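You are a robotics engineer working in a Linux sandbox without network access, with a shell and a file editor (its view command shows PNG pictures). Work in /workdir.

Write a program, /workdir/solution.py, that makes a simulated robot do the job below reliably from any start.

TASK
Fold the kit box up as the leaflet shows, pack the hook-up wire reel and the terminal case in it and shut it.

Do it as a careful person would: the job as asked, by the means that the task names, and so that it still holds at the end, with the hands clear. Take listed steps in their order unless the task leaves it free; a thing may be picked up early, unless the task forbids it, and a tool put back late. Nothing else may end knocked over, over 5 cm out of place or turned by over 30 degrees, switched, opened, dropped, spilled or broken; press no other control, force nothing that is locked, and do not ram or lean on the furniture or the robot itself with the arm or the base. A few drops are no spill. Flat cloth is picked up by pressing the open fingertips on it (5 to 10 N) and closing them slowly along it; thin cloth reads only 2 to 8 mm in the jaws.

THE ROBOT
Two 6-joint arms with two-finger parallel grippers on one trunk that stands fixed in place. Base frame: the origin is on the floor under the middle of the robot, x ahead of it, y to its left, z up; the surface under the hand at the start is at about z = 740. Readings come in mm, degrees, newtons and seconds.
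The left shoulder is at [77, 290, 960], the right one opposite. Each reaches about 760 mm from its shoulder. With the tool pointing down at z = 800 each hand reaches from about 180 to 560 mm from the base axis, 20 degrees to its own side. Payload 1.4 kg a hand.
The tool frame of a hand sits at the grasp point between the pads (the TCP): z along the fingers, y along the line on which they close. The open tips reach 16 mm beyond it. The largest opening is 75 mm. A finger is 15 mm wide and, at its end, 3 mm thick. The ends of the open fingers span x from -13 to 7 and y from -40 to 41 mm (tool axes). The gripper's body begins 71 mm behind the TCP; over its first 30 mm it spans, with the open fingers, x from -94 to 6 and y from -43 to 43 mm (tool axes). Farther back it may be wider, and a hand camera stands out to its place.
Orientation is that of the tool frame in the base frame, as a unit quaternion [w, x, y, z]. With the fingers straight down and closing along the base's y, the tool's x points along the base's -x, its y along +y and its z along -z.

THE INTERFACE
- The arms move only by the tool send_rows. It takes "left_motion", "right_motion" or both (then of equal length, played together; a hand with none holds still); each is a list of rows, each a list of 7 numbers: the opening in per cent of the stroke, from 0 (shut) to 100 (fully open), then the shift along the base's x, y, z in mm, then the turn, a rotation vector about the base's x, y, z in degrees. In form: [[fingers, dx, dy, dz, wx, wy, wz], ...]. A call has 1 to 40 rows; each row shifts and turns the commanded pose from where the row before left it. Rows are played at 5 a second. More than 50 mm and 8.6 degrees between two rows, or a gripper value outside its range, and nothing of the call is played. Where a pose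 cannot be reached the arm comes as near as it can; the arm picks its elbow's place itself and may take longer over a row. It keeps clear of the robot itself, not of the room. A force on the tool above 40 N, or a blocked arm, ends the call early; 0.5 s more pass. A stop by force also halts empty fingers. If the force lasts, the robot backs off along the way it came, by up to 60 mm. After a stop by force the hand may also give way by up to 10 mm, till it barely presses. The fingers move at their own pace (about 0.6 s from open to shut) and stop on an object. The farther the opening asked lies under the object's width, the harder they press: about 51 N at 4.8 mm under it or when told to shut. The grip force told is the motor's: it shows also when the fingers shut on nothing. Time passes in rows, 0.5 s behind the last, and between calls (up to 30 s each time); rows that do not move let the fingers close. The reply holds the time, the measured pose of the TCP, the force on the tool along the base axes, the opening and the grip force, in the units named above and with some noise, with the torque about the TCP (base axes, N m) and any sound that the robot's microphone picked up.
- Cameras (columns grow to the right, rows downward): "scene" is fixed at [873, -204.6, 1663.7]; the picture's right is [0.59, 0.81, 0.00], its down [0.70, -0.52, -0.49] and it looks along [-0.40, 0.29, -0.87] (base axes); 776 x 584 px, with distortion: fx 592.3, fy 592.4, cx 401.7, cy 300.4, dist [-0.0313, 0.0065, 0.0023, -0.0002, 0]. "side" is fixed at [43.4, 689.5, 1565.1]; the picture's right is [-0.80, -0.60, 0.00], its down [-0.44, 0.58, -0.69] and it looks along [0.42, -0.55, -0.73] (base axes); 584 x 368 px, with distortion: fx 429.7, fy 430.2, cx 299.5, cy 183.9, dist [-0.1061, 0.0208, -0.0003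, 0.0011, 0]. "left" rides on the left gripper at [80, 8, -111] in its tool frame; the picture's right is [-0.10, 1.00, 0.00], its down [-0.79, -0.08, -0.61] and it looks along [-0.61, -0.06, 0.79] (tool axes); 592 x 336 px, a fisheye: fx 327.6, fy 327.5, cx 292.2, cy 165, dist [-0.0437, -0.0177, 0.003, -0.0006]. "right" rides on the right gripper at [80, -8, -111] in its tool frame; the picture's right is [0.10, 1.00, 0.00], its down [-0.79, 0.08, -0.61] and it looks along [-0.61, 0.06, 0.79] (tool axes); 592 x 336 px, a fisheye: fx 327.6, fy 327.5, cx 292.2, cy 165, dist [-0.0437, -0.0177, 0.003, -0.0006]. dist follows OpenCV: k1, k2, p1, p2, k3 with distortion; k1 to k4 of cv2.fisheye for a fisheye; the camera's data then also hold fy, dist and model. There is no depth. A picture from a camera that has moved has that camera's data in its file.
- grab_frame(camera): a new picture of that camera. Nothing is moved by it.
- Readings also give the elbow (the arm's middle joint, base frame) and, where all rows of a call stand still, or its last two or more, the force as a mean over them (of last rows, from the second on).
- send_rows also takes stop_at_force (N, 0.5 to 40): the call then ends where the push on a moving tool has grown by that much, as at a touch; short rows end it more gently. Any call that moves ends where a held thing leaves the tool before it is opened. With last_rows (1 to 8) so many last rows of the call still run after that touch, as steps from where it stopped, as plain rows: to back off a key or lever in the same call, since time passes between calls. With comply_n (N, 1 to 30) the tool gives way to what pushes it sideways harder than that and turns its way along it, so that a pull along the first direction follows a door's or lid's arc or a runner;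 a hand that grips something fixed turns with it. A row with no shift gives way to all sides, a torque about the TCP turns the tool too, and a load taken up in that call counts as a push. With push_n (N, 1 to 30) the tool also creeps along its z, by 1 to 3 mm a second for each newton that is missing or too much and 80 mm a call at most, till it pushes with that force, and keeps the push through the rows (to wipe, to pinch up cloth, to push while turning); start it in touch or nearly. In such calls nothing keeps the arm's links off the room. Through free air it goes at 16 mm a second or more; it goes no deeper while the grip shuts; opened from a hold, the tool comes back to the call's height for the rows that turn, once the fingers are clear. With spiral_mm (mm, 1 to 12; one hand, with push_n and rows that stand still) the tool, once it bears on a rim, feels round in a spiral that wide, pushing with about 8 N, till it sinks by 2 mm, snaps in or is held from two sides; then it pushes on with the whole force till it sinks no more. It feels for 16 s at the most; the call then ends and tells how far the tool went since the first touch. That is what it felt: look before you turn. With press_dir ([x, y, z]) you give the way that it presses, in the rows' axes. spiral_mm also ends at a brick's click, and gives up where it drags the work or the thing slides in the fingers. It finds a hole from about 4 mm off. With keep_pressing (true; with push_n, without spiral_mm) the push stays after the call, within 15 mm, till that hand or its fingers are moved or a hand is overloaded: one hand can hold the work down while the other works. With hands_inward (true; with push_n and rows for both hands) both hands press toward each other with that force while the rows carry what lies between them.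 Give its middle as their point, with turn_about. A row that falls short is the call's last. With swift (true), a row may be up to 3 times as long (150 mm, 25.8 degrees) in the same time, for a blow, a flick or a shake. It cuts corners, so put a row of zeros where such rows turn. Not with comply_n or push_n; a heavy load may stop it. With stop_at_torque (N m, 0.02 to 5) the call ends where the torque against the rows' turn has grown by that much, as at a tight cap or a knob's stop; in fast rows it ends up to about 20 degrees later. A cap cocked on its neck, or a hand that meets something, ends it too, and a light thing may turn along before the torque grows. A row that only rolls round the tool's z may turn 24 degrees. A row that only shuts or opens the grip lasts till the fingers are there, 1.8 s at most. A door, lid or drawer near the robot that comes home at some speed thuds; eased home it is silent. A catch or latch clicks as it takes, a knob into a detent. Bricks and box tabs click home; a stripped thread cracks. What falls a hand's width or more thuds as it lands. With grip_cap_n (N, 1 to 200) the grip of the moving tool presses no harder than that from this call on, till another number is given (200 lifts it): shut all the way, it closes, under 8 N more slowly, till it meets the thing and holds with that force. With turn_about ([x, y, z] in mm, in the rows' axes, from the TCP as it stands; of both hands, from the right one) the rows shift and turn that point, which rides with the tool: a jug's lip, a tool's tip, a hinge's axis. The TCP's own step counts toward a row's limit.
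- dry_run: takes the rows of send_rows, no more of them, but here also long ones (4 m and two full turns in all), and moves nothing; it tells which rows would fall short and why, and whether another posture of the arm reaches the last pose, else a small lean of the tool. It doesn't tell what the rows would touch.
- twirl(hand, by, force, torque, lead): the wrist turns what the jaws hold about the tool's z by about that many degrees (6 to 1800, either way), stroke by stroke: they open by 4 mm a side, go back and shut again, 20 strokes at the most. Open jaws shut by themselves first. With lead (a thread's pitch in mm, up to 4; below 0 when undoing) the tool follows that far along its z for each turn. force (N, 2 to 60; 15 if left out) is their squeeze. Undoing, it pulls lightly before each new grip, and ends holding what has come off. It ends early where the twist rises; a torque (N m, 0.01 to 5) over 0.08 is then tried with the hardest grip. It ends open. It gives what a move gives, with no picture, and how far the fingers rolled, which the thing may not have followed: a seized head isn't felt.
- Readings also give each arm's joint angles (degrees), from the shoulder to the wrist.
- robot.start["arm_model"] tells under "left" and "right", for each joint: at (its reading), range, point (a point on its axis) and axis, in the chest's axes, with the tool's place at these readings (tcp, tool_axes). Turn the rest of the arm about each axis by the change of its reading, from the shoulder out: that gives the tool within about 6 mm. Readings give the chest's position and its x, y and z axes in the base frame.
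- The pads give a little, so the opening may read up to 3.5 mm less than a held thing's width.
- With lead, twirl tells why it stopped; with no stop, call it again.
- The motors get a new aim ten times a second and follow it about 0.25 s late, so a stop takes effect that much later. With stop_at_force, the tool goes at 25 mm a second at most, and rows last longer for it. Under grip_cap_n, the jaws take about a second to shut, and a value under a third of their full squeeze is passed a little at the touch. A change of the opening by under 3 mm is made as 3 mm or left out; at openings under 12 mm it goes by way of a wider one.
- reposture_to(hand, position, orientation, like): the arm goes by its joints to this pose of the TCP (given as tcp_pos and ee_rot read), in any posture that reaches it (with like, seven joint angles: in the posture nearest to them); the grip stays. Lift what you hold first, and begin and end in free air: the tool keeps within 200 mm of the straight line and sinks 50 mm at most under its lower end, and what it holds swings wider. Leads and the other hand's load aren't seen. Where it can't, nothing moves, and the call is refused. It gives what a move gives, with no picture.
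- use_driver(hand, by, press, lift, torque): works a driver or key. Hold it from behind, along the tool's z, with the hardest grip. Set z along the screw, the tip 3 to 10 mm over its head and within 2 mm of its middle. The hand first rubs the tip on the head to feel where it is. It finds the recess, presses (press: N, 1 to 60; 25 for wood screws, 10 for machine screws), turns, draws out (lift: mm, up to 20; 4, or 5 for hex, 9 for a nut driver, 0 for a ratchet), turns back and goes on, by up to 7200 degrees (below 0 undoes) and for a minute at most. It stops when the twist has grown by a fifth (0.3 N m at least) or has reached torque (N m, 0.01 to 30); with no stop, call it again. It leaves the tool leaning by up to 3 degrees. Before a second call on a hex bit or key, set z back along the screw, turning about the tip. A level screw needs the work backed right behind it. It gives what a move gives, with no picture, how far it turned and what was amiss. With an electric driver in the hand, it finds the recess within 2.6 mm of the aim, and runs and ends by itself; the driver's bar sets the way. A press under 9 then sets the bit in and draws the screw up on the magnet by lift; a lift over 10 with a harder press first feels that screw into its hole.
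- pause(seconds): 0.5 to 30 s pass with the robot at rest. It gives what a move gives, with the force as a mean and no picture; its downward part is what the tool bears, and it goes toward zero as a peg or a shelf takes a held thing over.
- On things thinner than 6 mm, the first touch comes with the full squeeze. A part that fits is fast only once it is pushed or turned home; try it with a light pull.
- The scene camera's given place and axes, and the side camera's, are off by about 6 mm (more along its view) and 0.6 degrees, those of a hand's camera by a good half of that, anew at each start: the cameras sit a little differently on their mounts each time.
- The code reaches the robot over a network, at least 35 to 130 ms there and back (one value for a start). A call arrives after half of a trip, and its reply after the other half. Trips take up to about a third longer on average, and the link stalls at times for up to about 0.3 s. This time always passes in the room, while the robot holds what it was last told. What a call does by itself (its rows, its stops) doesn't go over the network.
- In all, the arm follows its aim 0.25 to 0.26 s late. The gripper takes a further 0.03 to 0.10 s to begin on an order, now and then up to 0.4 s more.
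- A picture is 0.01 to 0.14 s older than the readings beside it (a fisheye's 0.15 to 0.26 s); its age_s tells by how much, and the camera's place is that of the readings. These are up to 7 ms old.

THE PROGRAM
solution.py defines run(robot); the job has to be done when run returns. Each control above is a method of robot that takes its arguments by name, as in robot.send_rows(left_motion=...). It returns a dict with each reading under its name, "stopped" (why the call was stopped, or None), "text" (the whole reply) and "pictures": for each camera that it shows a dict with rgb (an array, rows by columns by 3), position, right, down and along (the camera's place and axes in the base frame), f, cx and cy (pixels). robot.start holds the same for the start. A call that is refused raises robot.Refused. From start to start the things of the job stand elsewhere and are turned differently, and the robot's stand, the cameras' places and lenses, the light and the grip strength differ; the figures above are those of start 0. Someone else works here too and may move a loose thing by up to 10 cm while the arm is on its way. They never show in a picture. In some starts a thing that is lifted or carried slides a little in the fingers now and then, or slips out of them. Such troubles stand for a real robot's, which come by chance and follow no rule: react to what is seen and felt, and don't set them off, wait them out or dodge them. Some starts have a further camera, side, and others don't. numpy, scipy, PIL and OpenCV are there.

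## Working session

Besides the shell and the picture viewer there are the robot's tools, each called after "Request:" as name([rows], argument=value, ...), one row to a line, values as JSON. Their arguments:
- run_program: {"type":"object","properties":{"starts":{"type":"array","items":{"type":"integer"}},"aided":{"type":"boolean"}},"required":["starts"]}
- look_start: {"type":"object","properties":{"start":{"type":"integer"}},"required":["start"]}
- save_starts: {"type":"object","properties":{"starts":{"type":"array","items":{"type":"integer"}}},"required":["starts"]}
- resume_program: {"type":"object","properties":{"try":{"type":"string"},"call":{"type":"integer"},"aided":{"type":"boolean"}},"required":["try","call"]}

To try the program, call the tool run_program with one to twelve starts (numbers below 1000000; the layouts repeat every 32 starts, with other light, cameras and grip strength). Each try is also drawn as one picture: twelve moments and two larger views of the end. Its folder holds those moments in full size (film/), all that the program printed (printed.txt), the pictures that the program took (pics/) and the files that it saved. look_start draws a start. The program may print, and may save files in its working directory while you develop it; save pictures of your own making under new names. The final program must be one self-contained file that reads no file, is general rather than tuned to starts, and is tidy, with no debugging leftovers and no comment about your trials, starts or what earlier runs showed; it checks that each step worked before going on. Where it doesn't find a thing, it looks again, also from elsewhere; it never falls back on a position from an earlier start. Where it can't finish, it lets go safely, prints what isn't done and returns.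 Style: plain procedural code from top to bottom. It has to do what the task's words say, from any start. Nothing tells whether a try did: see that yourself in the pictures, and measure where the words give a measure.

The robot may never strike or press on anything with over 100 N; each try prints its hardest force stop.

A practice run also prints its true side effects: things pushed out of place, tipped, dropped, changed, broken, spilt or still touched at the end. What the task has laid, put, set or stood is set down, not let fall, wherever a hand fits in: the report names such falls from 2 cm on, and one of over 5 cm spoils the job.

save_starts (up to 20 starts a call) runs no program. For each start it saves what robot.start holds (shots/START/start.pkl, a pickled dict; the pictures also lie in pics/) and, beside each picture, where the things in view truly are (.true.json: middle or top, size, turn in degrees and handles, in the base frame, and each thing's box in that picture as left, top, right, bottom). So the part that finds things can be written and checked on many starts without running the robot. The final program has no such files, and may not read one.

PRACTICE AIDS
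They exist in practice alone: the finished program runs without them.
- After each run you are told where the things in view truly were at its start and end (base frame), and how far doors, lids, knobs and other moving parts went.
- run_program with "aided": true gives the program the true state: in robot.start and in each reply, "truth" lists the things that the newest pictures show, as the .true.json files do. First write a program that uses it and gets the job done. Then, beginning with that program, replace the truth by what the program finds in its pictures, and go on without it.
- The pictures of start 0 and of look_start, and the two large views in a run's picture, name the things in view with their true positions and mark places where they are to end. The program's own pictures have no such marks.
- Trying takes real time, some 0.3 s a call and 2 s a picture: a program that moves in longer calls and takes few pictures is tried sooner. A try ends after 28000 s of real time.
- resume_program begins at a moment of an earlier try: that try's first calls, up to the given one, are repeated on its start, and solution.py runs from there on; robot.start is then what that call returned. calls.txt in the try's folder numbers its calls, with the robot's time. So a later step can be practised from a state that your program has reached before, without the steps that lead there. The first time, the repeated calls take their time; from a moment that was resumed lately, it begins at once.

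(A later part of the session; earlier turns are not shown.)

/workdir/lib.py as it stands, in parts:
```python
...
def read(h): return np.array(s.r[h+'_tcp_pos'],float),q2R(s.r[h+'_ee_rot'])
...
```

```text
truly, at the start (base frame, mm): kit box middle [452.0, -38.0, 741.0], turned -74.0 degrees; hook-up wire reel middle [368.0, -229.0, 749.0], turned -95.0 degrees; kit box inside top [454.0, -38.0, 743.0], turned -74.0 degrees; terminal case middle [364.0, 194.0, 749.0], turned -82.0 degrees; kit box left front ear middle [334.0, 38.0, 741.0], turned to -0.0 degrees (shut 90.0, open 0.0); kit box left side middle [423.0, 63.0, 741.0], turned to -0.0 degrees (shut 90.0, open 0.0); kit box inner wall middle [313.0, -78.0, 741.0], turned to 0.0 degrees (shut 90.0, open 0.0); kit box left back ear middle [510.0, 88.0, 741.0], turned to 0.0 degrees (shut 90.0, open 0.0); kit box right front ear middle [392.0, -165.0, 741.0], turned to -0.0 degrees (shut 90.0, open 0.0); kit box wall top middle [338.0, -71.0, 741.0], turned to -0.0 degrees (shut 90.0, open 0.0); kit box front wall middle [365.0, -63.0, 741.0], turned to -0.0 degrees (shut 90.0, open 0.0); kit box right side middle [481.0, -140.0, 741.0], turned to -0.0 degrees (shut 90.0, open 0.0); kit box back wall middle [539.0, -13.0, 741.0], turned to -0.0 degrees (shut 90.0, open 0.0); kit box left lid wing middle [598.0, 102.0, 741.0], turned to 0.0 degrees (shut 90.0, open 0.0); kit box right back ear middle [568.0, -115.0, 741.0], turned to 0.0 degrees (shut 90.0, open 0.0); kit box lid middle [622.0, 10.0, 741.0], turned to -0.0 degrees (shut 90.0, open 0.0)
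truly, at the end (base frame, mm): kit box middle [409.0, -22.0, 741.0], turned -93.0 degrees; hook-up wire reel middle [409.0, -56.0, 752.0], turned -78.0 degrees; kit box inside top [411.0, -22.0, 743.0], turned -93.0 degrees; terminal case middle [412.0, 8.0, 752.0], turned -94.0 degrees; kit box right side middle [404.0, -104.0, 766.0], turned to 89.6 degrees (shut 90.0, open 0.0); kit box right lid wing middle [409.0, -97.0, 769.0], turned to 96.5 degrees (shut 90.0, open 0.0); kit box right front ear middle [343.0, -71.0, 766.0], turned to 89.6 degrees (shut 90.0, open 0.0); kit box left side middle [414.0, 59.0, 766.0], turned to 89.6 degrees (shut 90.0, open 0.0); kit box left front ear middle [349.0, 34.0, 766.0], turned to 89.6 degrees (shut 90.0, open 0.0); kit box wall top middle [346.0, -18.0, 790.0], turned to 88.1 degrees (shut 90.0, open 0.0); kit box left lid wing middle [418.0, 54.0, 769.0], turned to 92.7 degrees (shut 90.0, open 0.0); kit box right back ear middle [469.0, -80.0, 766.0], turned to 89.4 degrees (shut 90.0, open 0.0); kit box front wall middle [342.0, -18.0, 766.0], turned to 89.4 degrees (shut 90.0, open 0.0); kit box inner wall middle [350.0, -19.0, 766.0], turned to 91.0 degrees (shut 90.0, open 0.0); kit box lid flap middle [354.0, -19.0, 766.0], turned to 85.2 degrees (shut 90.0, open 0.0); kit box lid middle [416.0, -22.0, 787.0], turned to 94.5 degrees (shut 90.0, open 0.0)
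truly, parts that move: kit box left front ear turns from 90 (shut) to 0 (open) degrees: -0 at the start, -16 to 150.6 on the way, 89.6 at the end; kit box left side turns from 90 (shut) to 0 (open) degrees: -0 at the start, -0 to 141.9 on the way, 89.6 at the end; kit box inner wall turns from 90 (shut) to 0 (open) degrees: 0 at the start, 0 to 109.4 on the way, 91 at the end; kit box left back ear turns from 90 (shut) to 0 (open) degrees: 0 at the start, -15.9 to 148 on the way, 89.4 at the end; kit box right front ear turns from 90 (shut) to 0 (open) degrees: -0 at the start, -17.6 to 151.2 on the way, 89.6 at the end; kit box wall top turns from 90 (shut) to 0 (open) degrees: -0 at the start, -0 to 97.2 on the way, 88.1 at the end; kit box front wall turns from 90 (shut) to 0 (open) degrees: -0 at the start, -0 to 91.4 on the way, 89.4 at the end; kit box right side turns from 90 (shut) to 0 (open) degrees: -0 at the start, -0 to 142.5 on the way, 89.6 at the end
The box is folded, packed and shut.

start 1045: the program ran to its end; ended at 817 s after 382 calls; force stops 0; side effects: none; picture: runs/090_start1045/film.png
truly, at the start (base frame, mm): kit box middle [377.0, -117.0, 741.0], turned -56.0 degrees; hook-up wire reel middle [311.0, -328.0, 749.0], turned -87.0 degrees; kit box inside top [379.0, -116.0, 743.0], turned -56.0 degrees; terminal case middle [310.0, 181.0, 749.0], turned -100.0 degrees; kit box left side middle [318.0, -29.0, 741.0], turned to -0.0 degrees (shut 90.0, open 0.0); kit box left front ear middle [242.0, -81.0, 741.0], turned to -0.0 degrees (shut 90.0, open 0.0); kit box left back ear middle [394.0, 21.0, 741.0], turned to 0.0 degrees (shut 90.0, open 0.0); kit box front wall middle [302.0, -167.0, 741.0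], turned to -0.0 degrees (shut 90.0, open 0.0); kit box right front ear middle [359.0, -256.0, 741.0], turned to -0.0 degrees (shut 90.0, open 0.0); kit box wall top middle [279.0, -183.0, 741.0], turned to -0.0 degrees (shut 90.0, open 0.0); kit box inner wall middle [256.0, -198.0, 741.0], turned to 0.0 degrees (shut 90.0, open 0.0); kit box back wall middle [453.0, -67.0, 741.0], turned to -0.0 degrees (shut 90.0, open 0.0); kit box right side middle [436.0, -205.0, 741.0], turned to -0.0 degrees (shut 90.0, open 0.0); kit box left lid wing middle [473.0, 61.0, 741.0], turned to 0.0 degrees (shut 90.0, open 0.0); kit box lid middle [524.0, -19.0, 741.0], turned to -0.0 degrees (shut 90.0, open 0.0); kit box right back ear middle [511.0, -155.0, 741.0], turned to 0.0 degrees (shut 90.0, open 0.0)
truly, at the end (base frame, mm): kit box middle [386.0, -16.0, 741.0], turned -98.0 degrees; hook-up wire reel middle [379.0, -49.0, 752.0], turned -52.0 degrees; kit box inside top [388.0, -16.0, 743.0], turned -98.0 degrees; terminal case middle [389.0, 17.0, 752.0], turned -98.0 degrees; kit box right side middle [375.0, -96.0, 766.0], turned to 89.7 degrees (shut 90.0, open 0.0); kit box right lid wing middle [381.0, -91.0, 769.0], turned to 95.4 degrees (shut 90.0, open 0.0); kit box right front ear middle [316.0, -59.0, 766.0], turned to 89.6 degrees (shut 90.0, open 0.0); kit box left front ear middle [331.0, 45.0, 765.0], turned to 89.6 degrees (shut 90.0, open 0.0); kit box left side middle [398.0, 65.0, 766.0], turned to 90.4 degrees (shut 90.0, open 0.0); kit box left lid wing middle [402.0, 59.0, 769.0], turned to 92.8 degrees (shut 90.0, open 0.0); kit box right back ear middle [442.0, -79.0, 766.0], turned to 89.4 degrees (shut 90.0, open 0.0); kit box wall top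 middle [324.0, -7.0, 790.0], turned to 88.6 degrees (shut 90.0, open 0.0); kit box lid middle [393.0, -17.0, 787.0], turned to 94.9 degrees (shut 90.0, open 0.0); kit box inner wall middle [327.0, -7.0, 766.0], turned to 90.6 degrees (shut 90.0, open 0.0); kit box front wall middle [320.0, -6.0, 766.0], turned to 89.4 degrees (shut 90.0, open 0.0); kit box lid flap middle [332.0, -8.0, 764.0], turned to 84.8 degrees (shut 90.0, open 0.0)
truly, parts that move: kit box left side turns from 90 (shut) to 0 (open) degrees: -0 at the start, -0 to 143 on the way, 90.4 at the end; kit box left front ear turns from 90 (shut) to 0 (open) degrees: -0 at the start, -19 to 151.3 on the way, 89.6 at the end; kit box left back ear turns from 90 (shut) to 0 (open) degrees: 0 at the start, -19 to 151.8 on the way, 89.5 at the end; kit box front wall turns from 90 (shut) to 0 (open) degrees: -0 at the start, -0 to 91.4 on the way, 89.4 at the end; kit box right front ear turns from 90 (shut) to 0 (open) degrees: -0 at the start, -16.6 to 150 on the way, 89.6 at the end; kit box wall top turns from 90 (shut) to 0 (open) degrees: -0 at the start, -0 to 98.1 on the way, 88.6 at the end; kit box inner wall turns from 90 (shut) to 0 (open) degrees: 0 at the start, 0 to 105.3 on the way, 90.6 at the end; kit box back wall turns from 90 (shut) to 0 (open) degrees: -0 at the start, -0.8 to 90.5 on the way, 87.8 at the end
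The box is folded, packed and shut.

start 1046: the program ran to its end; ended at 800 s after 383 calls; force stops 0; side effects: none; picture: runs/090_start1046/film.png
truly, at the start (base frame, mm): kit box middle [358.0, 83.0, 741.0], turned -106.0 degrees; hook-up wire reel middle [303.0, -191.0, 749.0], turned -103.0 degrees; kit box inside top [360.0, 83.0, 743.0], turned -106.0 degrees; terminal case middle [343.0, 294.0, 749.0], turned -91.0 degrees; kit box left front ear middle [299.0, 210.0, 741.0], turned to -0.0 degrees (shut 90.0, open 0.0); kit box left side middle [388.0, 185.0, 741.0], turned to -0.0 degrees (shut 90.0, open 0.0); kit box front wall middle [271.0, 109.0, 741.0], turned to -0.0 degrees (shut 90.0, open 0.0); kit box wall top middle [245.0, 116.0, 741.0], turned to -0.0 degrees (shut 90.0, open 0.0); kit box inner wall middle [219.0, 124.0, 741.0], turned to 0.0 degrees (shut 90.0, open 0.0); kit box right side middle [329.0, -18.0, 741.0], turned to -0.0 degrees (shut 90.0, open 0.0); kit box right front ear middle [240.0, 8.0, 741.0], turned to -0.0 degrees (shut 90.0, open 0.0); kit box left back ear middle [474.0, 159.0, 741.0], turned to 0.0 degrees (shut 90.0, open 0.0); kit box right back ear middle [415.0, -43.0, 741.0], turned to 0.0 degrees (shut 90.0, open 0.0); kit box back wall middle [445.0, 58.0, 741.0], turned to -0.0 degrees (shut 90.0, open 0.0); kit box right lid wing middle [504.0, -58.0, 741.0], turned to 0.0 degrees (shut 90.0, open 0.0); kit box left lid wing middle [557.0, 124.0, 741.0], turned to 0.0 degrees (shut 90.0, open 0.0)
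truly, at the end (base frame, mm): kit box middle [397.0, -7.0, 741.0], turned -94.0 degrees; hook-up wire reel middle [396.0, -43.0, 752.0], turned -98.0 degrees; kit box inside top [399.0, -7.0, 743.0], turned -94.0 degrees; terminal case middle [399.0, 29.0, 752.0], turned -94.0 degrees; kit box right side middle [391.0, -88.0, 766.0], turned to 89.7 degrees (shut 90.0, open 0.0); kit box right lid wing middle [396.0, -82.0, 769.0], turned to 96.3 degrees (shut 90.0, open 0.0); kit box right front ear middle [330.0, -54.0, 766.0], turned to 89.6 degrees (shut 90.0, open 0.0); kit box left front ear middle [338.0, 50.0, 766.0], turned to 89.6 degrees (shut 90.0, open 0.0); kit box left side middle [403.0, 75.0, 766.0], turned to 89.7 degrees (shut 90.0, open 0.0); kit box left lid wing middle [408.0, 69.0, 769.0], turned to 93.8 degrees (shut 90.0, open 0.0); kit box wall top middle [334.0, -2.0, 790.0], turned to 88.5 degrees (shut 90.0, open 0.0); kit box right back ear middle [456.0, -66.0, 766.0], turned to 89.4 degrees (shut 90.0, open 0.0); kit box front wall middle [331.0, -2.0, 766.0], turned to 89.4 degrees (shut 90.0, open 0.0); kit box inner wall middle [338.0, -2.0, 766.0], turned to 90.7 degrees (shut 90.0, open 0.0); kit box lid flap middle [342.0, -2.0, 765.0], turned to 84.9 degrees (shut 90.0, open 0.0); kit box lid middle [404.0, -7.0, 787.0], turned to 94.8 degrees (shut 90.0, open 0.0)
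truly, parts that move: kit box left front ear turns from 90 (shut) to 0 (open) degrees: -0 at the start, -17.5 to 150.2 on the way, 89.6 at the end; kit box left side turns from 90 (shut) to 0 (open) degrees: -0 at the start, -0 to 142.4 on the way, 89.7 at the end; kit box front wall turns from 90 (shut) to 0 (open) degrees: -0 at the start, -0 to 91.4 on the way, 89.4 at the end; kit box wall top turns from 90 (shut) to 0 (open) degrees: -0 at the start, -0 to 97.9 on the way, 88.5 at the end; kit box inner wall turns from 90 (shut) to 0 (open) degrees: 0 at the start, 0 to 107.9 on the way, 90.7 at the end; kit box right side turns from 90 (shut) to 0 (open) degrees: -0 at the start, -0 to 141.4 on the way, 89.7 at the end; kit box right front ear turns from 90 (shut) to 0 (open) degrees: -0 at the start, -14.3 to 150.6 on the way, 89.6 at the end; kit box left back ear turns from 90 (shut) to 0 (open) degrees: 0 at the start, -17.4 to 149.9 on the way, 89.4 at the end
The box is folded, packed and shut.

start 1047: the program ran to its end; ended at 842 s after 411 calls; force stops 0; side effects: none; picture: runs/090_start1047/film.png
truly, at the start (base frame, mm): kit box middle [440.0, -22.0, 741.0], turned -117.0 degrees; hook-up wire reel middle [419.0, -236.0, 749.0], turned -78.0 degrees; kit box inside top [442.0, -23.0, 743.0], turned -117.0 degrees; terminal case middle [441.0, 265.0, 749.0], turned -66.0 degrees; kit box right side middle [393.0, -116.0, 741.0], turned to -0.0 degrees (shut 90.0, open 0.0); kit box right front ear middle [310.0, -75.0, 741.0], turned to -0.0 degrees (shut 90.0, open 0.0); kit box right back ear middle [474.0, -156.0, 741.0], turned to 0.0 degrees (shut 90.0, open 0.0); kit box front wall middle [359.0, 19.0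, 741.0], turned to -0.0 degrees (shut 90.0, open 0.0); kit box back wall middle [521.0, -62.0, 741.0], turned to -0.0 degrees (shut 90.0, open 0.0); kit box wall top middle [334.0, 31.0, 741.0], turned to -0.0 degrees (shut 90.0, open 0.0); kit box right lid wing middle [558.0, -187.0, 741.0], turned to 0.0 degrees (shut 90.0, open 0.0); kit box inner wall middle [310.0, 43.0, 741.0], turned to 0.0 degrees (shut 90.0, open 0.0); kit box lid middle [598.0, -100.0, 741.0], turned to -0.0 degrees (shut 90.0, open 0.0); kit box left side middle [487.0, 73.0, 741.0], turned to -0.0 degrees (shut 90.0, open 0.0); kit box left front ear middle [404.0, 114.0, 741.0], turned to -0.0 degrees (shut 90.0, open 0.0); kit box left back ear middle [568.0, 32.0, 741.0], turned to 0.0 degrees (shut 90.0, open 0.0)
truly, at the end (base frame, mm): kit box middle [396.0, -9.0, 741.0], turned -95.0 degrees; hook-up wire reel middle [394.0, -45.0, 752.0], turned -37.0 degrees; kit box right side middle [388.0, -91.0, 766.0], turned to 89.7 degrees (shut 90.0, open 0.0); kit box right lid wing middle [394.0, -85.0, 770.0], turned to 95.4 degrees (shut 90.0, open 0.0); kit box left front ear middle [338.0, 49.0, 766.0], turned to 89.6 degrees (shut 90.0, open 0.0); kit box left side middle [404.0, 72.0, 766.0], turned to 89.6 degrees (shut 90.0, open 0.0); kit box left lid wing middle [408.0, 66.0, 770.0], turned to 94.0 degrees (shut 90.0, open 0.0); kit box wall top middle [333.0, -3.0, 790.0], turned to 88.9 degrees (shut 90.0, open 0.0); kit box right back ear middle [454.0, -70.0, 766.0], turned to 89.4 degrees (shut 90.0, open 0.0); kit box front wall middle [330.0, -3.0, 766.0], turned to 89.4 degrees (shut 90.0, open 0.0); kit box inner wall middle [337.0, -4.0, 766.0], turned to 90.2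 degrees (shut 90.0, open 0.0); kit box lid flap middle [341.0, -4.0, 766.0], turned to 85.5 degrees (shut 90.0, open 0.0); kit box lid middle [403.0, -10.0, 788.0], turned to 94.2 degrees (shut 90.0, open 0.0); kit box left back ear middle [465.0, 39.0, 766.0], turned to 89.4 degrees (shut 90.0, open 0.0); kit box back wall middle [464.0, -16.0, 766.0], turned to 87.5 degrees (shut 90.0, open 0.0)
truly, parts that move: kit box right side turns from 90 (shut) to 0 (open) degrees: -0 at the start, -0 to 142.5 on the way, 89.7 at the end; kit box right front ear turns from 90 (shut) to 0 (open) degrees: -0 at the start, -17.8 to 148.2 on the way, 89.6 at the end; kit box right back ear turns from 90 (shut) to 0 (open) degrees: 0 at the start, -17.8 to 149.9 on the way, 89.4 at the end; kit box front wall turns from 90 (shut) to 0 (open) degrees: -0 at the start, -0 to 91.6 on the way, 89.4 at the end; kit box back wall turns from 90 (shut) to 0 (open) degrees: -0 at the start, -0.8 to 90.5 on the way, 87.5 at the end; kit box wall top turns from 90 (shut) to 0 (open) degrees: -0 at the start, -0 to 97.9 on the way, 88.9 at the end; kit box right lid wing turns from 90 (shut) to 0 (open) degrees: 0 at the start, -3.9 to 166.2 on the way, 95.4 at the end; kit box inner wall turns from 90 (shut) to 0 (open) degrees: 0 at the start, 0 to 109.2 on the way, 90.2 at the end
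The box is folded, packed and shut.
```

```bash
cd /workdir && cat > packed.py <<'EOF'
import sys,glob,cv2,numpy as np,os
ims=[]
for run in sys.argv[1:]:
    fs=sorted(f for f in glob.glob(f'runs/{run}/pics/*.png') if '000_' not in f)
    for f in (fs[int(os.environ.get('K',-5))],fs[-1]):
        im=cv2.resize(cv2.imread(f),None,fx=0.52,fy=0.52,interpolation=cv2.INTER_AREA); cv2.putText(im,run[-4:]+' '+f.split('/')[-1][:-4],(4,14),0,.45,(0,255,255),1); ims.append(im)
while len(ims)%4: ims.append(ims[0]*0)
cv2.imwrite('v.png',np.vstack([np.hstack(ims[i:i+4]) for i in range(0,len(ims),4)]))
EOF
sed -n '/^def lower_lid/,/^def finish/p' task.py; ls runs/090_start1036/pics/*.png | tail -14 | xargs -n1 basename | tr '\n' ' '; sed -n '/^def press_base/,/^def bulge/p' task.py
```

```text
def lower_lid():
    """Stands the back wall up and lowers the lid half way, while the left hand keeps the box from sliding."""
    wall, lid = fold("back wall"), fold("lid")

    def backstop(push=0, gap=0, height=0):
        return way(vec(-70.5 - gap, -10, 30 + height), ry(-43) @ lean(out=15, roll=90), 0, (push, 0, 0))

    move({LEFT: [backstop(gap=16, height=70), backstop(gap=12)],
          RIGHT: [way(vec(60, 170, 130), lean(out=50), 60, side=RIGHT), bracket(wall, lid, along=37, gap=20, aside=110)]}, spin=8)
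    move({LEFT: [backstop()], RIGHT: [bracket(wall, lid, along=37, gap=14)]}, speed=15, rest=1)
    for stages in ([(wall, lid, 0, 0, 37), (58, lid, 1.3, 0, 37), (72, lid, 2, 0, 40)],
                   [(82, lid, 2.6, 0, 44), (88, lid + 2, 3, 0, 46)], [(87, 56, 2, 0.9, 54)], [(85, 66, 0.5, 1.2, 56)]):
        move({RIGHT: [bracket(*stage) for stage in stages], LEFT: [backstop(stage[2] + 0.4 * stage[3]) for stage in stages]},
             speed=6, rest=1)
        probe(str(stages[-1]))
    check(lag(RIGHT)[2] < 11, "the wings don't go into the box")
    move({LEFT: [backstop(), backstop(gap=8)], RIGHT: [bracket(85, 66, 0, 1.2, 56)] * 2}, speed=4, rest=1)
    move({LEFT: [backstop(gap=18, height=25), way(vec(-105, 4, 75), ry(-15) @ lean(out=40, roll=90), 0)]}, spin=8, rest=1)
    expect("back wall", 87, 3)
    expect("lid", 66, 6)
    expect("lid flap", fold("lid flap"), 2)
    doubt_box(3, 3)
    look(LEFT, WIDE)
    look(RIGHT)


def tuck_flap():
    """Presses the flap in behind the front wall and the lid down on it."""
    wall, lid, flap = fold("back wall"), fold("lid"), fold("lid flap")
    R, high = ry(-35) @ lean(out=30, roll=90), 157 - wall

    def press(flap, lid, force=0, gap=0):
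        point, normal = lid_point(wall, lid, flap, 123, 25)
        down = np.interp(flap, [65, 95], [25, 12])
        return way(point - (3.5 + gap) * normal + [0, 8, 0], R, 0, force * vec(cos(down), -0.15, -sin(down)))

    move({LEFT: [press(flap, lid, gap=25), press(flap, lid, gap=8)]}, speed=10, spin=8, rest=1)
    for stages in ([(flap, lid, 0), (flap + 10, lid, 2)], [(90, high, 3.8)], [(104, high, 5.3)], [(104, high + 7, 5.3)]):
        backing = [bracket(85, angle, 0.8 * force, 1.2 + 0.3 * max(0, angle - high)) for _, angle, force in stages]
        move({LEFT: [press(*stage) for stage in stages], RIGHT: backing}, speed=4, rest=1)
        probe(str(stages[-1]))
    move({LEFT: [press(100, high + 7), press(100, high + 7, gap=25)], RIGHT: [bracket(87, 80, 0, 5)] * 2}, speed=6, rest=1)
    probe("off")
    move({RIGHT: [bracket(89, 88, 0, 6)]}, speed=3, spin=2, rest=2)
    probe("pressed")
    S.robot.pause(seconds=6)
    move({RIGHT: [bracket(89, 90), bracket(89, 80, gap=10)]}, rest=2)
    lift_off(RIGHT)
    for name in ("back wall", "lid", "lid flap", "left lid wing", "right lid wing", "left back ear", "right back ear"):
        expect(name, 90, 3)


def is_shut():
    return abs(fold("back wall") + fold("lid") - 180) < 8


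def shut_lid():
    """Shuts the lid with its wings and its flap inside; after a setback, wings that have opened are bent again first."""
    S.unsure = BACK + ["lid flap"], ((45, 46, 68), (50, 58, 68), (70, 50, 68), (85, 70, 80), (90, 90, 90))
    if is_shut():
        return
    view_lid()
    for h in NAME:
        if S.again and fold(part(h, "lid wing")) < 89:
            bend_wing(h)
    bring_box(408, -25)
    lower_lid()
    tuck_flap()
    view_box(S.unsure)
    check(is_shut(), "the lid doesn't stay shut")


def finish():
400_right.png 402_right.png 404_right.png 413_right.png 416_left.png 418_left.png 420_left.png 430_left.png 432_left.png 433_right.png 442_left.png 443_right.png 456_left.png 457_right.png def press_base(h, force, spot=(3, 16)):
    """Holds the base down with the shut fingertips."""
    R = lean(out=28, back=np.interp(S.x[BOX][0], [345, 440], [9.5, 13]))
    spot = vec(*spot, 3 + corner_drop(R))
    move({h: [way(spot + [0, 0, 80], R, 0, side=h), way(spot + [0, 0, 10], R, 0, side=h)]})
    move({h: [way(spot, R, 0, side=h), way(spot, R, 0, (0, 0, -force), side=h)]}, speed=5)


def set_after(angle):
    """The angle that a crease springs back to from a fold this far."""
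    return 0.55 * (angle - 10)


def on_side(angle, r):
    """A point on the left side's outer face, and the directions along it and across it."""
    radial, normal = vec(0, cos(angle), sin(angle)), vec(0, -sin(angle), cos(angle))
    return vec(0, 81.5, 1.5) + r * radial - 1.5 * normal, radial, normal


def prise_side(h, press):
    """Lifts a flat side by the friction of one pad on its edge, till its crease takes a set."""
    R, start = lean(out=8), max(0, fold(part(h, "side")))
    low = on_side(start, 48)[0][2]

    def pad(angle, push=0, lift=0, gap=0, height=0):
        point, radial, normal = on_side(angle, 48)
        return way(point + [0, gap, height - low], R, 55, lift * normal - push * radial, 1, side=h)

    move({h: [pad(start, gap=7, height=60), pad(start, gap=7, height=14)]}, rest=1)
    look(h)
    move({h: [pad(start, gap=7, height=4), pad(start, 0, -5, gap=7)]}, speed=4, ramp=2.5, rest=1)
    low -= np.clip(lag(h)[2], -4, 2)
    move({h: [pad(start, 0, -2, gap=7), pad(start, 2, -2), pad(start, 4.5, -2)]}, speed=3, ramp=1.5, rest=2)
    note(f"in {low:.1f}", h)
    move({h: [pad(start, 4.5, -8), pad(start, press, -6), pad(start, press)]}, ramp=2.5, rest=1)
    note("seated", h)
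    reached = start / 0.55 + 10
    for stages in ([(start + 7, 2), (start + 14, 4)], [(start + 21, 6)], [(start + 28, 6)], [(38, 5)]):
        if h * lag(h)[1] < -15:
            break
        move({h: [pad(angle, press, lift) for angle, lift in stages]}, speed=5, rest=1)
        note(f"prise {stages[-1]}", h)
        if h * lag(h)[1] > -15:
            reached = max(reached, stages[-1][0] + lag(h)[2] / (48 * RAD))
    probe("prised")
    back = set_after(reached)
    move({h: [pad((back + reached) / 2, 3.8), pad(back + 3, gap=12, height=3)]}, speed=5)
    expect(part(h, "side"), back, 3)
    move({h: [pad(back, gap=12, height=30)]}, rest=1)
    look(h, WIDE)


def bend_side(h, goal, hold=0):
    """Bends a side that stands clear of the table over to an angle, suiting the push to how far the finger trails."""
    R, start = lean(out=25), fold(part(h, "side"))
    depth = min(16, (on_side(start, 48)[0][2] - 3.5) / cos(25))

    def pad(angle, force, push=0, gap=0, height=0):
        point, radial, normal = on_side(angle, 48)
        point = point - depth * (vec(0, sin(25), cos(25)) if angle < 65 else radial)
        force *= np.interp(angle, [55, 70], [1 - depth / 48, 1])
        push *= np.interp(angle, [10, 30, 60], [1, 0.5, 0])
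        return way(point + [0, gap, height], R, 35, force * normal - push * radial, 1, side=h)

    move({h: [pad(start, 0, gap=12, height=12)]}, speed=12)
    move({h: [pad(start, 0, gap=12), pad(start, 0), pad(start, 0, 4.5)]}, speed=4, ramp=2, rest=1)
    note("under", h)
    angle, force, yields = start, 162 / (48 - depth), max(0, start) / 0.55 + 10
    for end in [a for a in (100, 125) if start + 10 < a < goal] + [goal]:
        arc = np.linspace(angle, end, int((end - angle) / 10) + 2)[1:]
        move({h: [pad(a, force * min(1, (a - start) / (yields - start)), 4.5) for a in arc]}, speed=7, rest=1)
        trail = -lag(h) @ box_frame()[1].T @ unit(here(h)[3][:3])
        note(f"swing {end:.0f} force {force:.1f} trail {trail:.1f}", h)
        check(abs(trail) < 15, "the finger has lost the side")
        angle, force = end, max(0.3, force + 0.1 * trail)
    if hold:
        move({h: [pad(goal, hold)]}, ramp=2)
        S.robot.pause(seconds=7)
    probe("over")
    back = set_after(goal) * (1.16 if hold else 1)
    easing = [pad(a, 180 / (48 - depth) * (a - back) / (goal - back)) for a in np.linspace(goal, back, 5)[1:]]
    move({h: easing + [pad(back - 8, 0, gap=12)]}, speed=12)
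    expect(part(h, "side"), back, 5)


def view_side(h):
    move({h: [raised(h, 30), way(vec(0, 110, 90), lean(out=35, roll=80), 75, side=h)]}, spin=8, rest=1)
    doubt_box(2, 1)
    look(h, WIDE)


def fold_side(h):
    """One hand holds the base down; the other prises a side off the table and bends it over."""
    name = part(h, "side")
    bring_box(345)
    S.unsure = [name], range(0, 110, 15)
    move({h: [way(vec(0, 130, 110), lean(out=8), 40, side=h)]})
    press_base(-h, 18)
    for _ in range(4):
        if fold(name) < 9.5:
            prise_side(h, 10 - S.again % 2)
    check(fold(name) >= 9.5, f"the {name} doesn't come off the table")
    if fold(name) < 22:
        bend_side(h, 60)
        look(h, WIDE)
    bend_side(h, 142, hold=11)
    for ear in ("front ear", "back ear"):
        expect(part(h, ear), -8, 3)
    view_side(h)
    lift_off(-h)
    check(fold(name) > 81, f"the {name} doesn't stay up")


def bulge(R, normal, rise):
```

```bash
cd /workdir && K=-7 python3 packed.py $(ls runs | grep ^090_) && grep -n -i -B6 -A3 "block" runs/090_start1037/calls.txt | head -30; grep -n "reposture" runs/090_start1037/calls.txt | head -4; ls runs/090_start1037 runs/090_start1037/film
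```

```text
106:106 174.0 s reposture_to
107:107 174.8 s reposture_to
runs/090_start1037:
calls.txt
film
film.png
pics
printed.txt
solution.py

runs/090_start1037/film:
00_0s.png
01_25s.png
02_86s.png
03_112s.png
04_158s.png
05_198s.png
06_277s.png
07_346s.png
08_485s.png
09_606s.png
10_799s.png
11_882s.png
```

View /workdir/v.png

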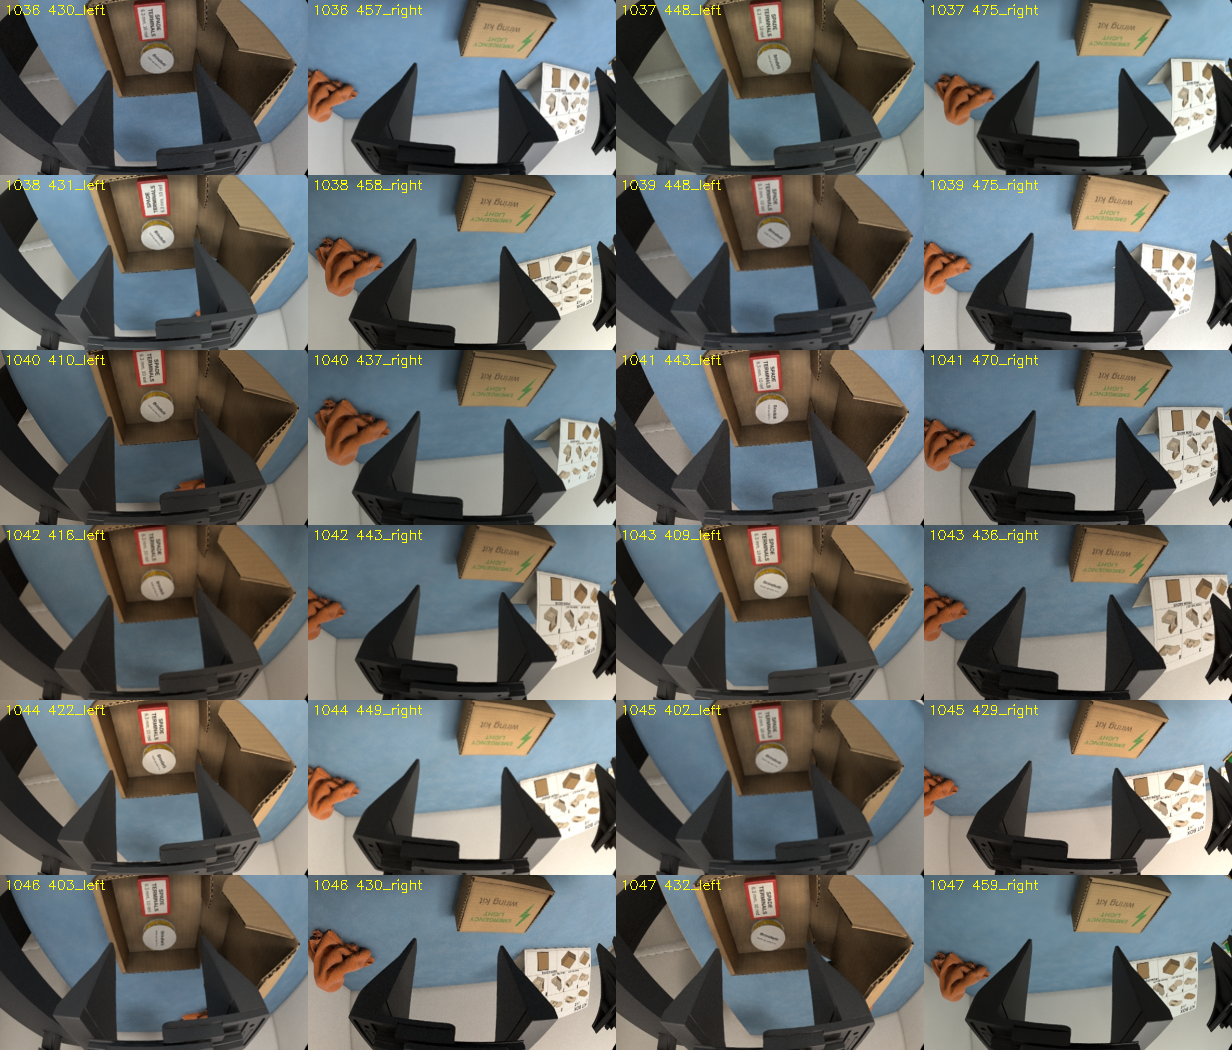

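```bash
cd /workdir && sed -n 84,108p runs/090_start1037/calls.txt | paste - - - - -; ls runs/090_start1037/pics/*.png | xargs -n1 basename | sed -n 44,60p | tr '\n' ' '
```

```text
84 141.3 s send_rows	85 141.4 s grab_frame	86 141.5 s grab_frame	87 143.4 s send_rows	88 147.0 s send_rows
89 148.6 s send_rows	90 148.6 s grab_frame	91 148.8 s grab_frame	92 150.1 s send_rows	93 152.0 s send_rows
94 154.0 s send_rows	95 155.8 s send_rows	96 155.9 s grab_frame	97 157.7 s send_rows	98 160.1 s send_rows
99 162.7 s send_rows	100 164.3 s send_rows	101 165.9 s send_rows	102 167.1 s send_rows	103 168.5 s send_rows
104 170.3 s send_rows	105 173.3 s send_rows	106 174.0 s reposture_to	107 174.8 s reposture_to	108 177.6 s send_rows
132_left.png 133_right.png 139_left.png 150_left.png 156_left.png 168_left.png 175_right.png 186_right.png 191_right.png 203_right.png 218_right.png 233_left.png 237_right.png 243_right.png 256_right.png 271_left.png 275_right.png 
```

```bash
cd /workdir && awk 'length>122 {print FILENAME":"FNR": "length}' core.py task.py; grep -n "#" final.py | grep -v "^[0-9]*:# -----" | cut -c1-170; python3 - <<'EOF'
import ast,re
src=open('/workdir/final.py').read(); t=ast.parse(src)
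names=[n.name for n in t.body if isinstance(n,(ast.FunctionDef,ast.ClassDef))]
for n in t.body:
    if isinstance(n,ast.Assign):
        for x in ast.walk(n.targets[0]):
            if isinstance(x,ast.Name): names.append(x.id)
    if isinstance(n,(ast.Import,ast.ImportFrom)): names+=[a.asname or a.name for a in n.names]
print('unused:',[n for n in names if len(re.findall(r'\b'+n+r'\b',src))<2])
print(re.findall(r'.*(?:open\(|pickle|truth|print\().*',src))
EOF
```

```text
core.py:367: 124
task.py:478: 126
task.py:629: 125
task.py:747: 125
task.py:755: 124
task.py:782: 130
task.py:810: 126
task.py:848: 129
task.py:885: 123
task.py:942: 130
task.py:946: 125
task.py:975: 123
16:S = SimpleNamespace()  # what the program knows; set_up() fills it
81:TIP = vec(0, 0, 16)  # between the fingertips, from the TCP
82:APEX = vec(5.3, 39.4, 16)  # the corner of an open finger that the hand's camera sees
86:# The box's frame: origin under the middle of its base, u toward the lid, v to the left, z up.
102:# panel: parent, point on the crease, axis of the crease, outline, numbers of the edges that show
170:# One Kalman state: for each arm its joint offsets, its stand's shift and its camera's
171:# mount; then the box's place and turn; then the angle of every crease.
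203:JOINTS = [0, 1, 3, 4, 5, 6]  # the readings of the six joints that move
204:STIFFNESS = vec(70, 70, 70, 10, 11, 10) * RAD  # N m a degree
205:FLEX = vec(0.15, 0.05, 0.02, 0.75, 0, 0)  # degrees a N m that the motors don't read
206:FRICTION = vec(0.25, 0.85, 0.5, 0.42, 0.41, 0.45)  # degrees by which a joint trails
207:BACKLASH = vec(0.17, 0, 0, 0, 0, 0)  # degrees
278:    S.item = {}  # where the reel and the case lie
279:    S.clicks = 0  # tabs heard going home
280:    S.aloft = 0  # how far above its support a held thing is
281:    S.again = 0  # setbacks in the present step
282:    S.unsure = None  # creases that a setback may have left at other angles, and those angles
748:# rounds of places (x, y, z, roll) for the left hand to look from; the right hand mirrors it
1267:    for back in (0, 12, -2, 18, 0, 18, 0):  # rocks the inner wall till it passes between the sides
1355:WALL, LID = 50, 46  # the angles at which the lid is held upright
1653:# what a step is for, how often it may be tried, the step and its arguments
unused: ['run']
['            print(f"Setback in trying to {what}: {trouble}.")', '            print(f"Stopped: {trouble}. Not done: {\'; \'.join(what for what, *_ in JOB[done:])}.")', '    print("The box is folded, packed and shut.")']
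```

Request:
run_program(starts=[1048,1049,1050,1051,1052,1053,1054,1055,1056,1057,1058,1059])

```text
start 1048: the program ran to its end; ended at 879 s after 427 calls; force stops 0; side effects: none; picture: runs/091_start1048/film.png
truly, at the start (base frame, mm): kit box middle [358.0, 115.0, 741.0], turned -107.0 degrees; hook-up wire reel middle [303.0, -188.0, 749.0], turned -74.0 degrees; kit box inside top [359.0, 115.0, 743.0], turned -107.0 degrees; terminal case middle [301.0, 315.0, 749.0], turned -85.0 degrees; kit box left front ear middle [300.0, 243.0, 741.0], turned to -0.0 degrees (shut 90.0, open 0.0); kit box right side middle [327.0, 14.0, 741.0], turned to -0.0 degrees (shut 90.0, open 0.0); kit box left side middle [388.0, 216.0, 741.0], turned to -0.0 degrees (shut 90.0, open 0.0); kit box right front ear middle [239.0, 41.0, 741.0], turned to -0.0 degrees (shut 90.0, open 0.0); kit box front wall middle [271.0, 142.0, 741.0], turned to -0.0 degrees (shut 90.0, open 0.0); kit box wall top middle [245.0, 150.0, 741.0], turned to -0.0 degrees (shut 90.0, open 0.0); kit box inner wall middle [219.0, 157.0, 741.0], turned to 0.0 degrees (shut 90.0, open 0.0); kit box right back ear middle [413.0, -12.0, 741.0], turned to 0.0 degrees (shut 90.0, open 0.0); kit box left back ear middle [475.0, 190.0, 741.0], turned to 0.0 degrees (shut 90.0, open 0.0); kit box back wall middle [445.0, 89.0, 741.0], turned to -0.0 degrees (shut 90.0, open 0.0); kit box right lid wing middle [502.0, -27.0, 741.0], turned to 0.0 degrees (shut 90.0, open 0.0); kit box left lid wing middle [557.0, 154.0, 741.0], turned to 0.0 degrees (shut 90.0, open 0.0)
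truly, at the end (base frame, mm): kit box middle [404.0, -9.0, 741.0], turned -93.0 degrees; hook-up wire reel middle [403.0, -44.0, 752.0], turned -68.0 degrees; kit box inside top [406.0, -10.0, 743.0], turned -93.0 degrees; terminal case middle [407.0, 22.0, 752.0], turned -93.0 degrees; kit box right side middle [400.0, -91.0, 766.0], turned to 89.7 degrees (shut 90.0, open 0.0); kit box right lid wing middle [405.0, -85.0, 770.0], turned to 96.2 degrees (shut 90.0, open 0.0); kit box right front ear middle [338.0, -58.0, 766.0], turned to 89.6 degrees (shut 90.0, open 0.0); kit box left side middle [409.0, 72.0, 766.0], turned to 90.1 degrees (shut 90.0, open 0.0); kit box left front ear middle [344.0, 46.0, 765.0], turned to 89.6 degrees (shut 90.0, open 0.0); kit box left lid wing middle [413.0, 66.0, 770.0], turned to 95.2 degrees (shut 90.0, open 0.0); kit box wall top middle [341.0, -6.0, 790.0], turned to 88.2 degrees (shut 90.0, open 0.0); kit box right back ear middle [465.0, -67.0, 766.0], turned to 89.4 degrees (shut 90.0, open 0.0); kit box front wall middle [338.0, -6.0, 766.0], turned to 89.4 degrees (shut 90.0, open 0.0); kit box inner wall middle [345.0, -6.0, 766.0], turned to 90.9 degrees (shut 90.0, open 0.0); kit box lid flap middle [349.0, -7.0, 766.0], turned to 85.5 degrees (shut 90.0, open 0.0); orange workshop t-shirt middle [559.0, -438.0, 776.0], its own corners (two of the hem, then the upper outer ends) [[564.0, -358.0, 742.0], [582.0, -434.0, 741.0], [461.0, -455.0, 741.0], [632.0, -378.0, 743.0]], the middle of its top edge [507.0, -529.0, 742.0], 17% lying open
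truly, parts that move: kit box left front ear turns from 90 (shut) to 0 (open) degrees: -0 at the start, -15 to 151.6 on the way, 89.6 at the end; kit box right side turns from 90 (shut) to 0 (open) degrees: -0 at the start, -0 to 141.5 on the way, 89.7 at the end; kit box left side turns from 90 (shut) to 0 (open) degrees: -0 at the start, -0 to 141.8 on the way, 90.1 at the end; kit box right front ear turns from 90 (shut) to 0 (open) degrees: -0 at the start, -14.5 to 150.1 on the way, 89.6 at the end; kit box front wall turns from 90 (shut) to 0 (open) degrees: -0 at the start, -0 to 91.8 on the way, 89.4 at the end; kit box wall top turns from 90 (shut) to 0 (open) degrees: -0 at the start, -0 to 98.6 on the way, 88.2 at the end; kit box inner wall turns from 90 (shut) to 0 (open) degrees: 0 at the start, 0 to 106.5 on the way, 90.9 at the end; kit box right back ear turns from 90 (shut) to 0 (open) degrees: 0 at the start, -14.5 to 148.9 on the way, 89.4 at the end
Setback in trying to raise the back wall and the lid: the right hand has no hold of the card.
The box is folded, packed and shut.

start 1049: the program ran to its end; ended at 842 s after 405 calls; force stops 0; side effects: none; picture: runs/091_start1049/film.png
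truly, at the start (base frame, mm): kit box middle [444.0, 25.0, 741.0], turned -115.0 degrees; hook-up wire reel middle [361.0, -179.0, 749.0], turned -83.0 degrees; kit box inside top [445.0, 24.0, 743.0], turned -115.0 degrees; terminal case middle [386.0, 272.0, 749.0], turned -109.0 degrees; kit box left front ear middle [404.0, 160.0, 741.0], turned to -0.0 degrees (shut 90.0, open 0.0); kit box inner wall middle [312.0, 86.0, 741.0], turned to 0.0 degrees (shut 90.0, open 0.0); kit box wall top middle [336.0, 75.0, 741.0], turned to -0.0 degrees (shut 90.0, open 0.0); kit box left side middle [488.0, 121.0, 741.0], turned to -0.0 degrees (shut 90.0, open 0.0); kit box front wall middle [361.0, 63.0, 741.0], turned to -0.0 degrees (shut 90.0, open 0.0); kit box right front ear middle [315.0, -32.0, 741.0], turned to -0.0 degrees (shut 90.0, open 0.0); kit box right side middle [399.0, -71.0, 741.0], turned to -0.0 degrees (shut 90.0, open 0.0); kit box left back ear middle [570.0, 83.0, 741.0], turned to 0.0 degrees (shut 90.0, open 0.0); kit box right back ear middle [481.0, -108.0, 741.0], turned to 0.0 degrees (shut 90.0, open 0.0); kit box back wall middle [526.0, -13.0, 741.0], turned to -0.0 degrees (shut 90.0, open 0.0); kit box right lid wing middle [566.0, -136.0, 741.0], turned to 0.0 degrees (shut 90.0, open 0.0); kit box left lid wing middle [646.0, 36.0, 741.0], turned to 0.0 degrees (shut 90.0, open 0.0)
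truly, at the end (base frame, mm): kit box middle [413.0, -9.0, 741.0], turned -94.0 degrees; hook-up wire reel middle [415.0, -45.0, 752.0], turned -74.0 degrees; kit box inside top [415.0, -9.0, 743.0], turned -94.0 degrees; terminal case middle [420.0, 22.0, 752.0], turned 86.0 degrees; kit box right side middle [408.0, -90.0, 766.0], turned to 89.7 degrees (shut 90.0, open 0.0); kit box right lid wing middle [413.0, -84.0, 768.0], turned to 96.8 degrees (shut 90.0, open 0.0); kit box right front ear middle [346.0, -57.0, 766.0], turned to 89.6 degrees (shut 90.0, open 0.0); kit box left front ear middle [354.0, 48.0, 766.0], turned to 89.6 degrees (shut 90.0, open 0.0); kit box left side middle [419.0, 72.0, 766.0], turned to 89.8 degrees (shut 90.0, open 0.0); kit box left lid wing middle [424.0, 67.0, 768.0], turned to 93.1 degrees (shut 90.0, open 0.0); kit box wall top middle [350.0, -4.0, 790.0], turned to 88.7 degrees (shut 90.0, open 0.0); kit box right back ear middle [473.0, -68.0, 766.0], turned to 89.5 degrees (shut 90.0, open 0.0); kit box front wall middle [347.0, -4.0, 766.0], turned to 89.4 degrees (shut 90.0, open 0.0); kit box inner wall middle [354.0, -5.0, 766.0], turned to 90.4 degrees (shut 90.0, open 0.0); kit box lid flap middle [358.0, -5.0, 764.0], turned to 84.4 degrees (shut 90.0, open 0.0); kit box lid middle [420.0, -9.0, 786.0], turned to 95.3 degrees (shut 90.0, open 0.0)
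truly, parts that move: kit box left front ear turns from 90 (shut) to 0 (open) degrees: -0 at the start, -18.5 to 151.6 on the way, 89.6 at the end; kit box inner wall turns from 90 (shut) to 0 (open) degrees: 0 at the start, 0 to 107.9 on the way, 90.4 at the end; kit box wall top turns from 90 (shut) to 0 (open) degrees: -0 at the start, -0 to 96.2 on the way, 88.7 at the end; kit box left side turns from 90 (shut) to 0 (open) degrees: -0 at the start, -0 to 142.8 on the way, 89.8 at the end; kit box front wall turns from 90 (shut) to 0 (open) degrees: -0 at the start, -0 to 91.7 on the way, 89.4 at the end; kit box right front ear turns from 90 (shut) to 0 (open) degrees: -0 at the start, -14.6 to 147.9 on the way, 89.6 at the end; kit box right side turns from 90 (shut) to 0 (open) degrees: -0 at the start, -0 to 141.6 on the way, 89.7 at the end; kit box left back ear turns from 90 (shut) to 0 (open) degrees: 0 at the start, -18.4 to 149.6 on the way, 89.4 at the end
The box is folded, packed and shut.

start 1050: the program ran to its end; ended at 869 s after 437 calls; force stops 0; side effects: none; picture: runs/091_start1050/film.png
truly, at the start (base frame, mm): kit box middle [413.0, 110.0, 741.0], turned -89.0 degrees; hook-up wire reel middle [328.0, -179.0, 749.0], turned -95.0 degrees; kit box inside top [414.0, 110.0, 743.0], turned -89.0 degrees; terminal case middle [303.0, 286.0, 749.0], turned -80.0 degrees; kit box left front ear middle [319.0, 214.0, 741.0], turned to -0.0 degrees (shut 90.0, open 0.0); kit box wall top middle [294.0, 108.0, 741.0], turned to -0.0 degrees (shut 90.0, open 0.0); kit box inner wall middle [267.0, 108.0, 741.0], turned to 0.0 degrees (shut 90.0, open 0.0); kit box front wall middle [322.0, 109.0, 741.0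], turned to -0.0 degrees (shut 90.0, open 0.0); kit box right front ear middle [321.0, 3.0, 741.0], turned to -0.0 degrees (shut 90.0, open 0.0); kit box left side middle [411.0, 215.0, 741.0], turned to -0.0 degrees (shut 90.0, open 0.0); kit box right side middle [414.0, 4.0, 741.0], turned to -0.0 degrees (shut 90.0, open 0.0); kit box left back ear middle [502.0, 216.0, 741.0], turned to 0.0 degrees (shut 90.0, open 0.0); kit box back wall middle [503.0, 111.0, 741.0], turned to -0.0 degrees (shut 90.0, open 0.0); kit box right back ear middle [504.0, 5.0, 741.0], turned to 0.0 degrees (shut 90.0, open 0.0); kit box left lid wing middle [591.0, 206.0, 741.0], turned to 0.0 degrees (shut 90.0, open 0.0); kit box lid middle [589.0, 111.0, 741.0], turned to -0.0 degrees (shut 90.0, open 0.0)
truly, at the end (base frame, mm): kit box middle [404.0, -20.0, 741.0], turned -97.0 degrees; hook-up wire reel middle [403.0, -54.0, 752.0], turned -67.0 degrees; kit box inside top [406.0, -20.0, 743.0], turned -97.0 degrees; terminal case middle [409.0, 12.0, 752.0], turned -97.0 degrees; kit box right side middle [395.0, -101.0, 766.0], turned to 89.7 degrees (shut 90.0, open 0.0); kit box right lid wing middle [401.0, -95.0, 768.0], turned to 96.6 degrees (shut 90.0, open 0.0); kit box right front ear middle [335.0, -64.0, 766.0], turned to 89.6 degrees (shut 90.0, open 0.0); kit box left front ear middle [347.0, 40.0, 765.0], turned to 89.6 degrees (shut 90.0, open 0.0); kit box left side middle [414.0, 61.0, 766.0], turned to 90.2 degrees (shut 90.0, open 0.0); kit box wall top middle [341.0, -12.0, 790.0], turned to 88.3 degrees (shut 90.0, open 0.0); kit box left lid wing middle [418.0, 55.0, 768.0], turned to 94.3 degrees (shut 90.0, open 0.0); kit box right back ear middle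 [461.0, -81.0, 766.0], turned to 89.6 degrees (shut 90.0, open 0.0); kit box front wall middle [338.0, -12.0, 766.0], turned to 89.4 degrees (shut 90.0, open 0.0); kit box inner wall middle [345.0, -13.0, 766.0], turned to 90.9 degrees (shut 90.0, open 0.0); kit box lid flap middle [350.0, -13.0, 764.0], turned to 84.3 degrees (shut 90.0, open 0.0); kit box lid middle [411.0, -20.0, 786.0], turned to 95.4 degrees (shut 90.0, open 0.0)
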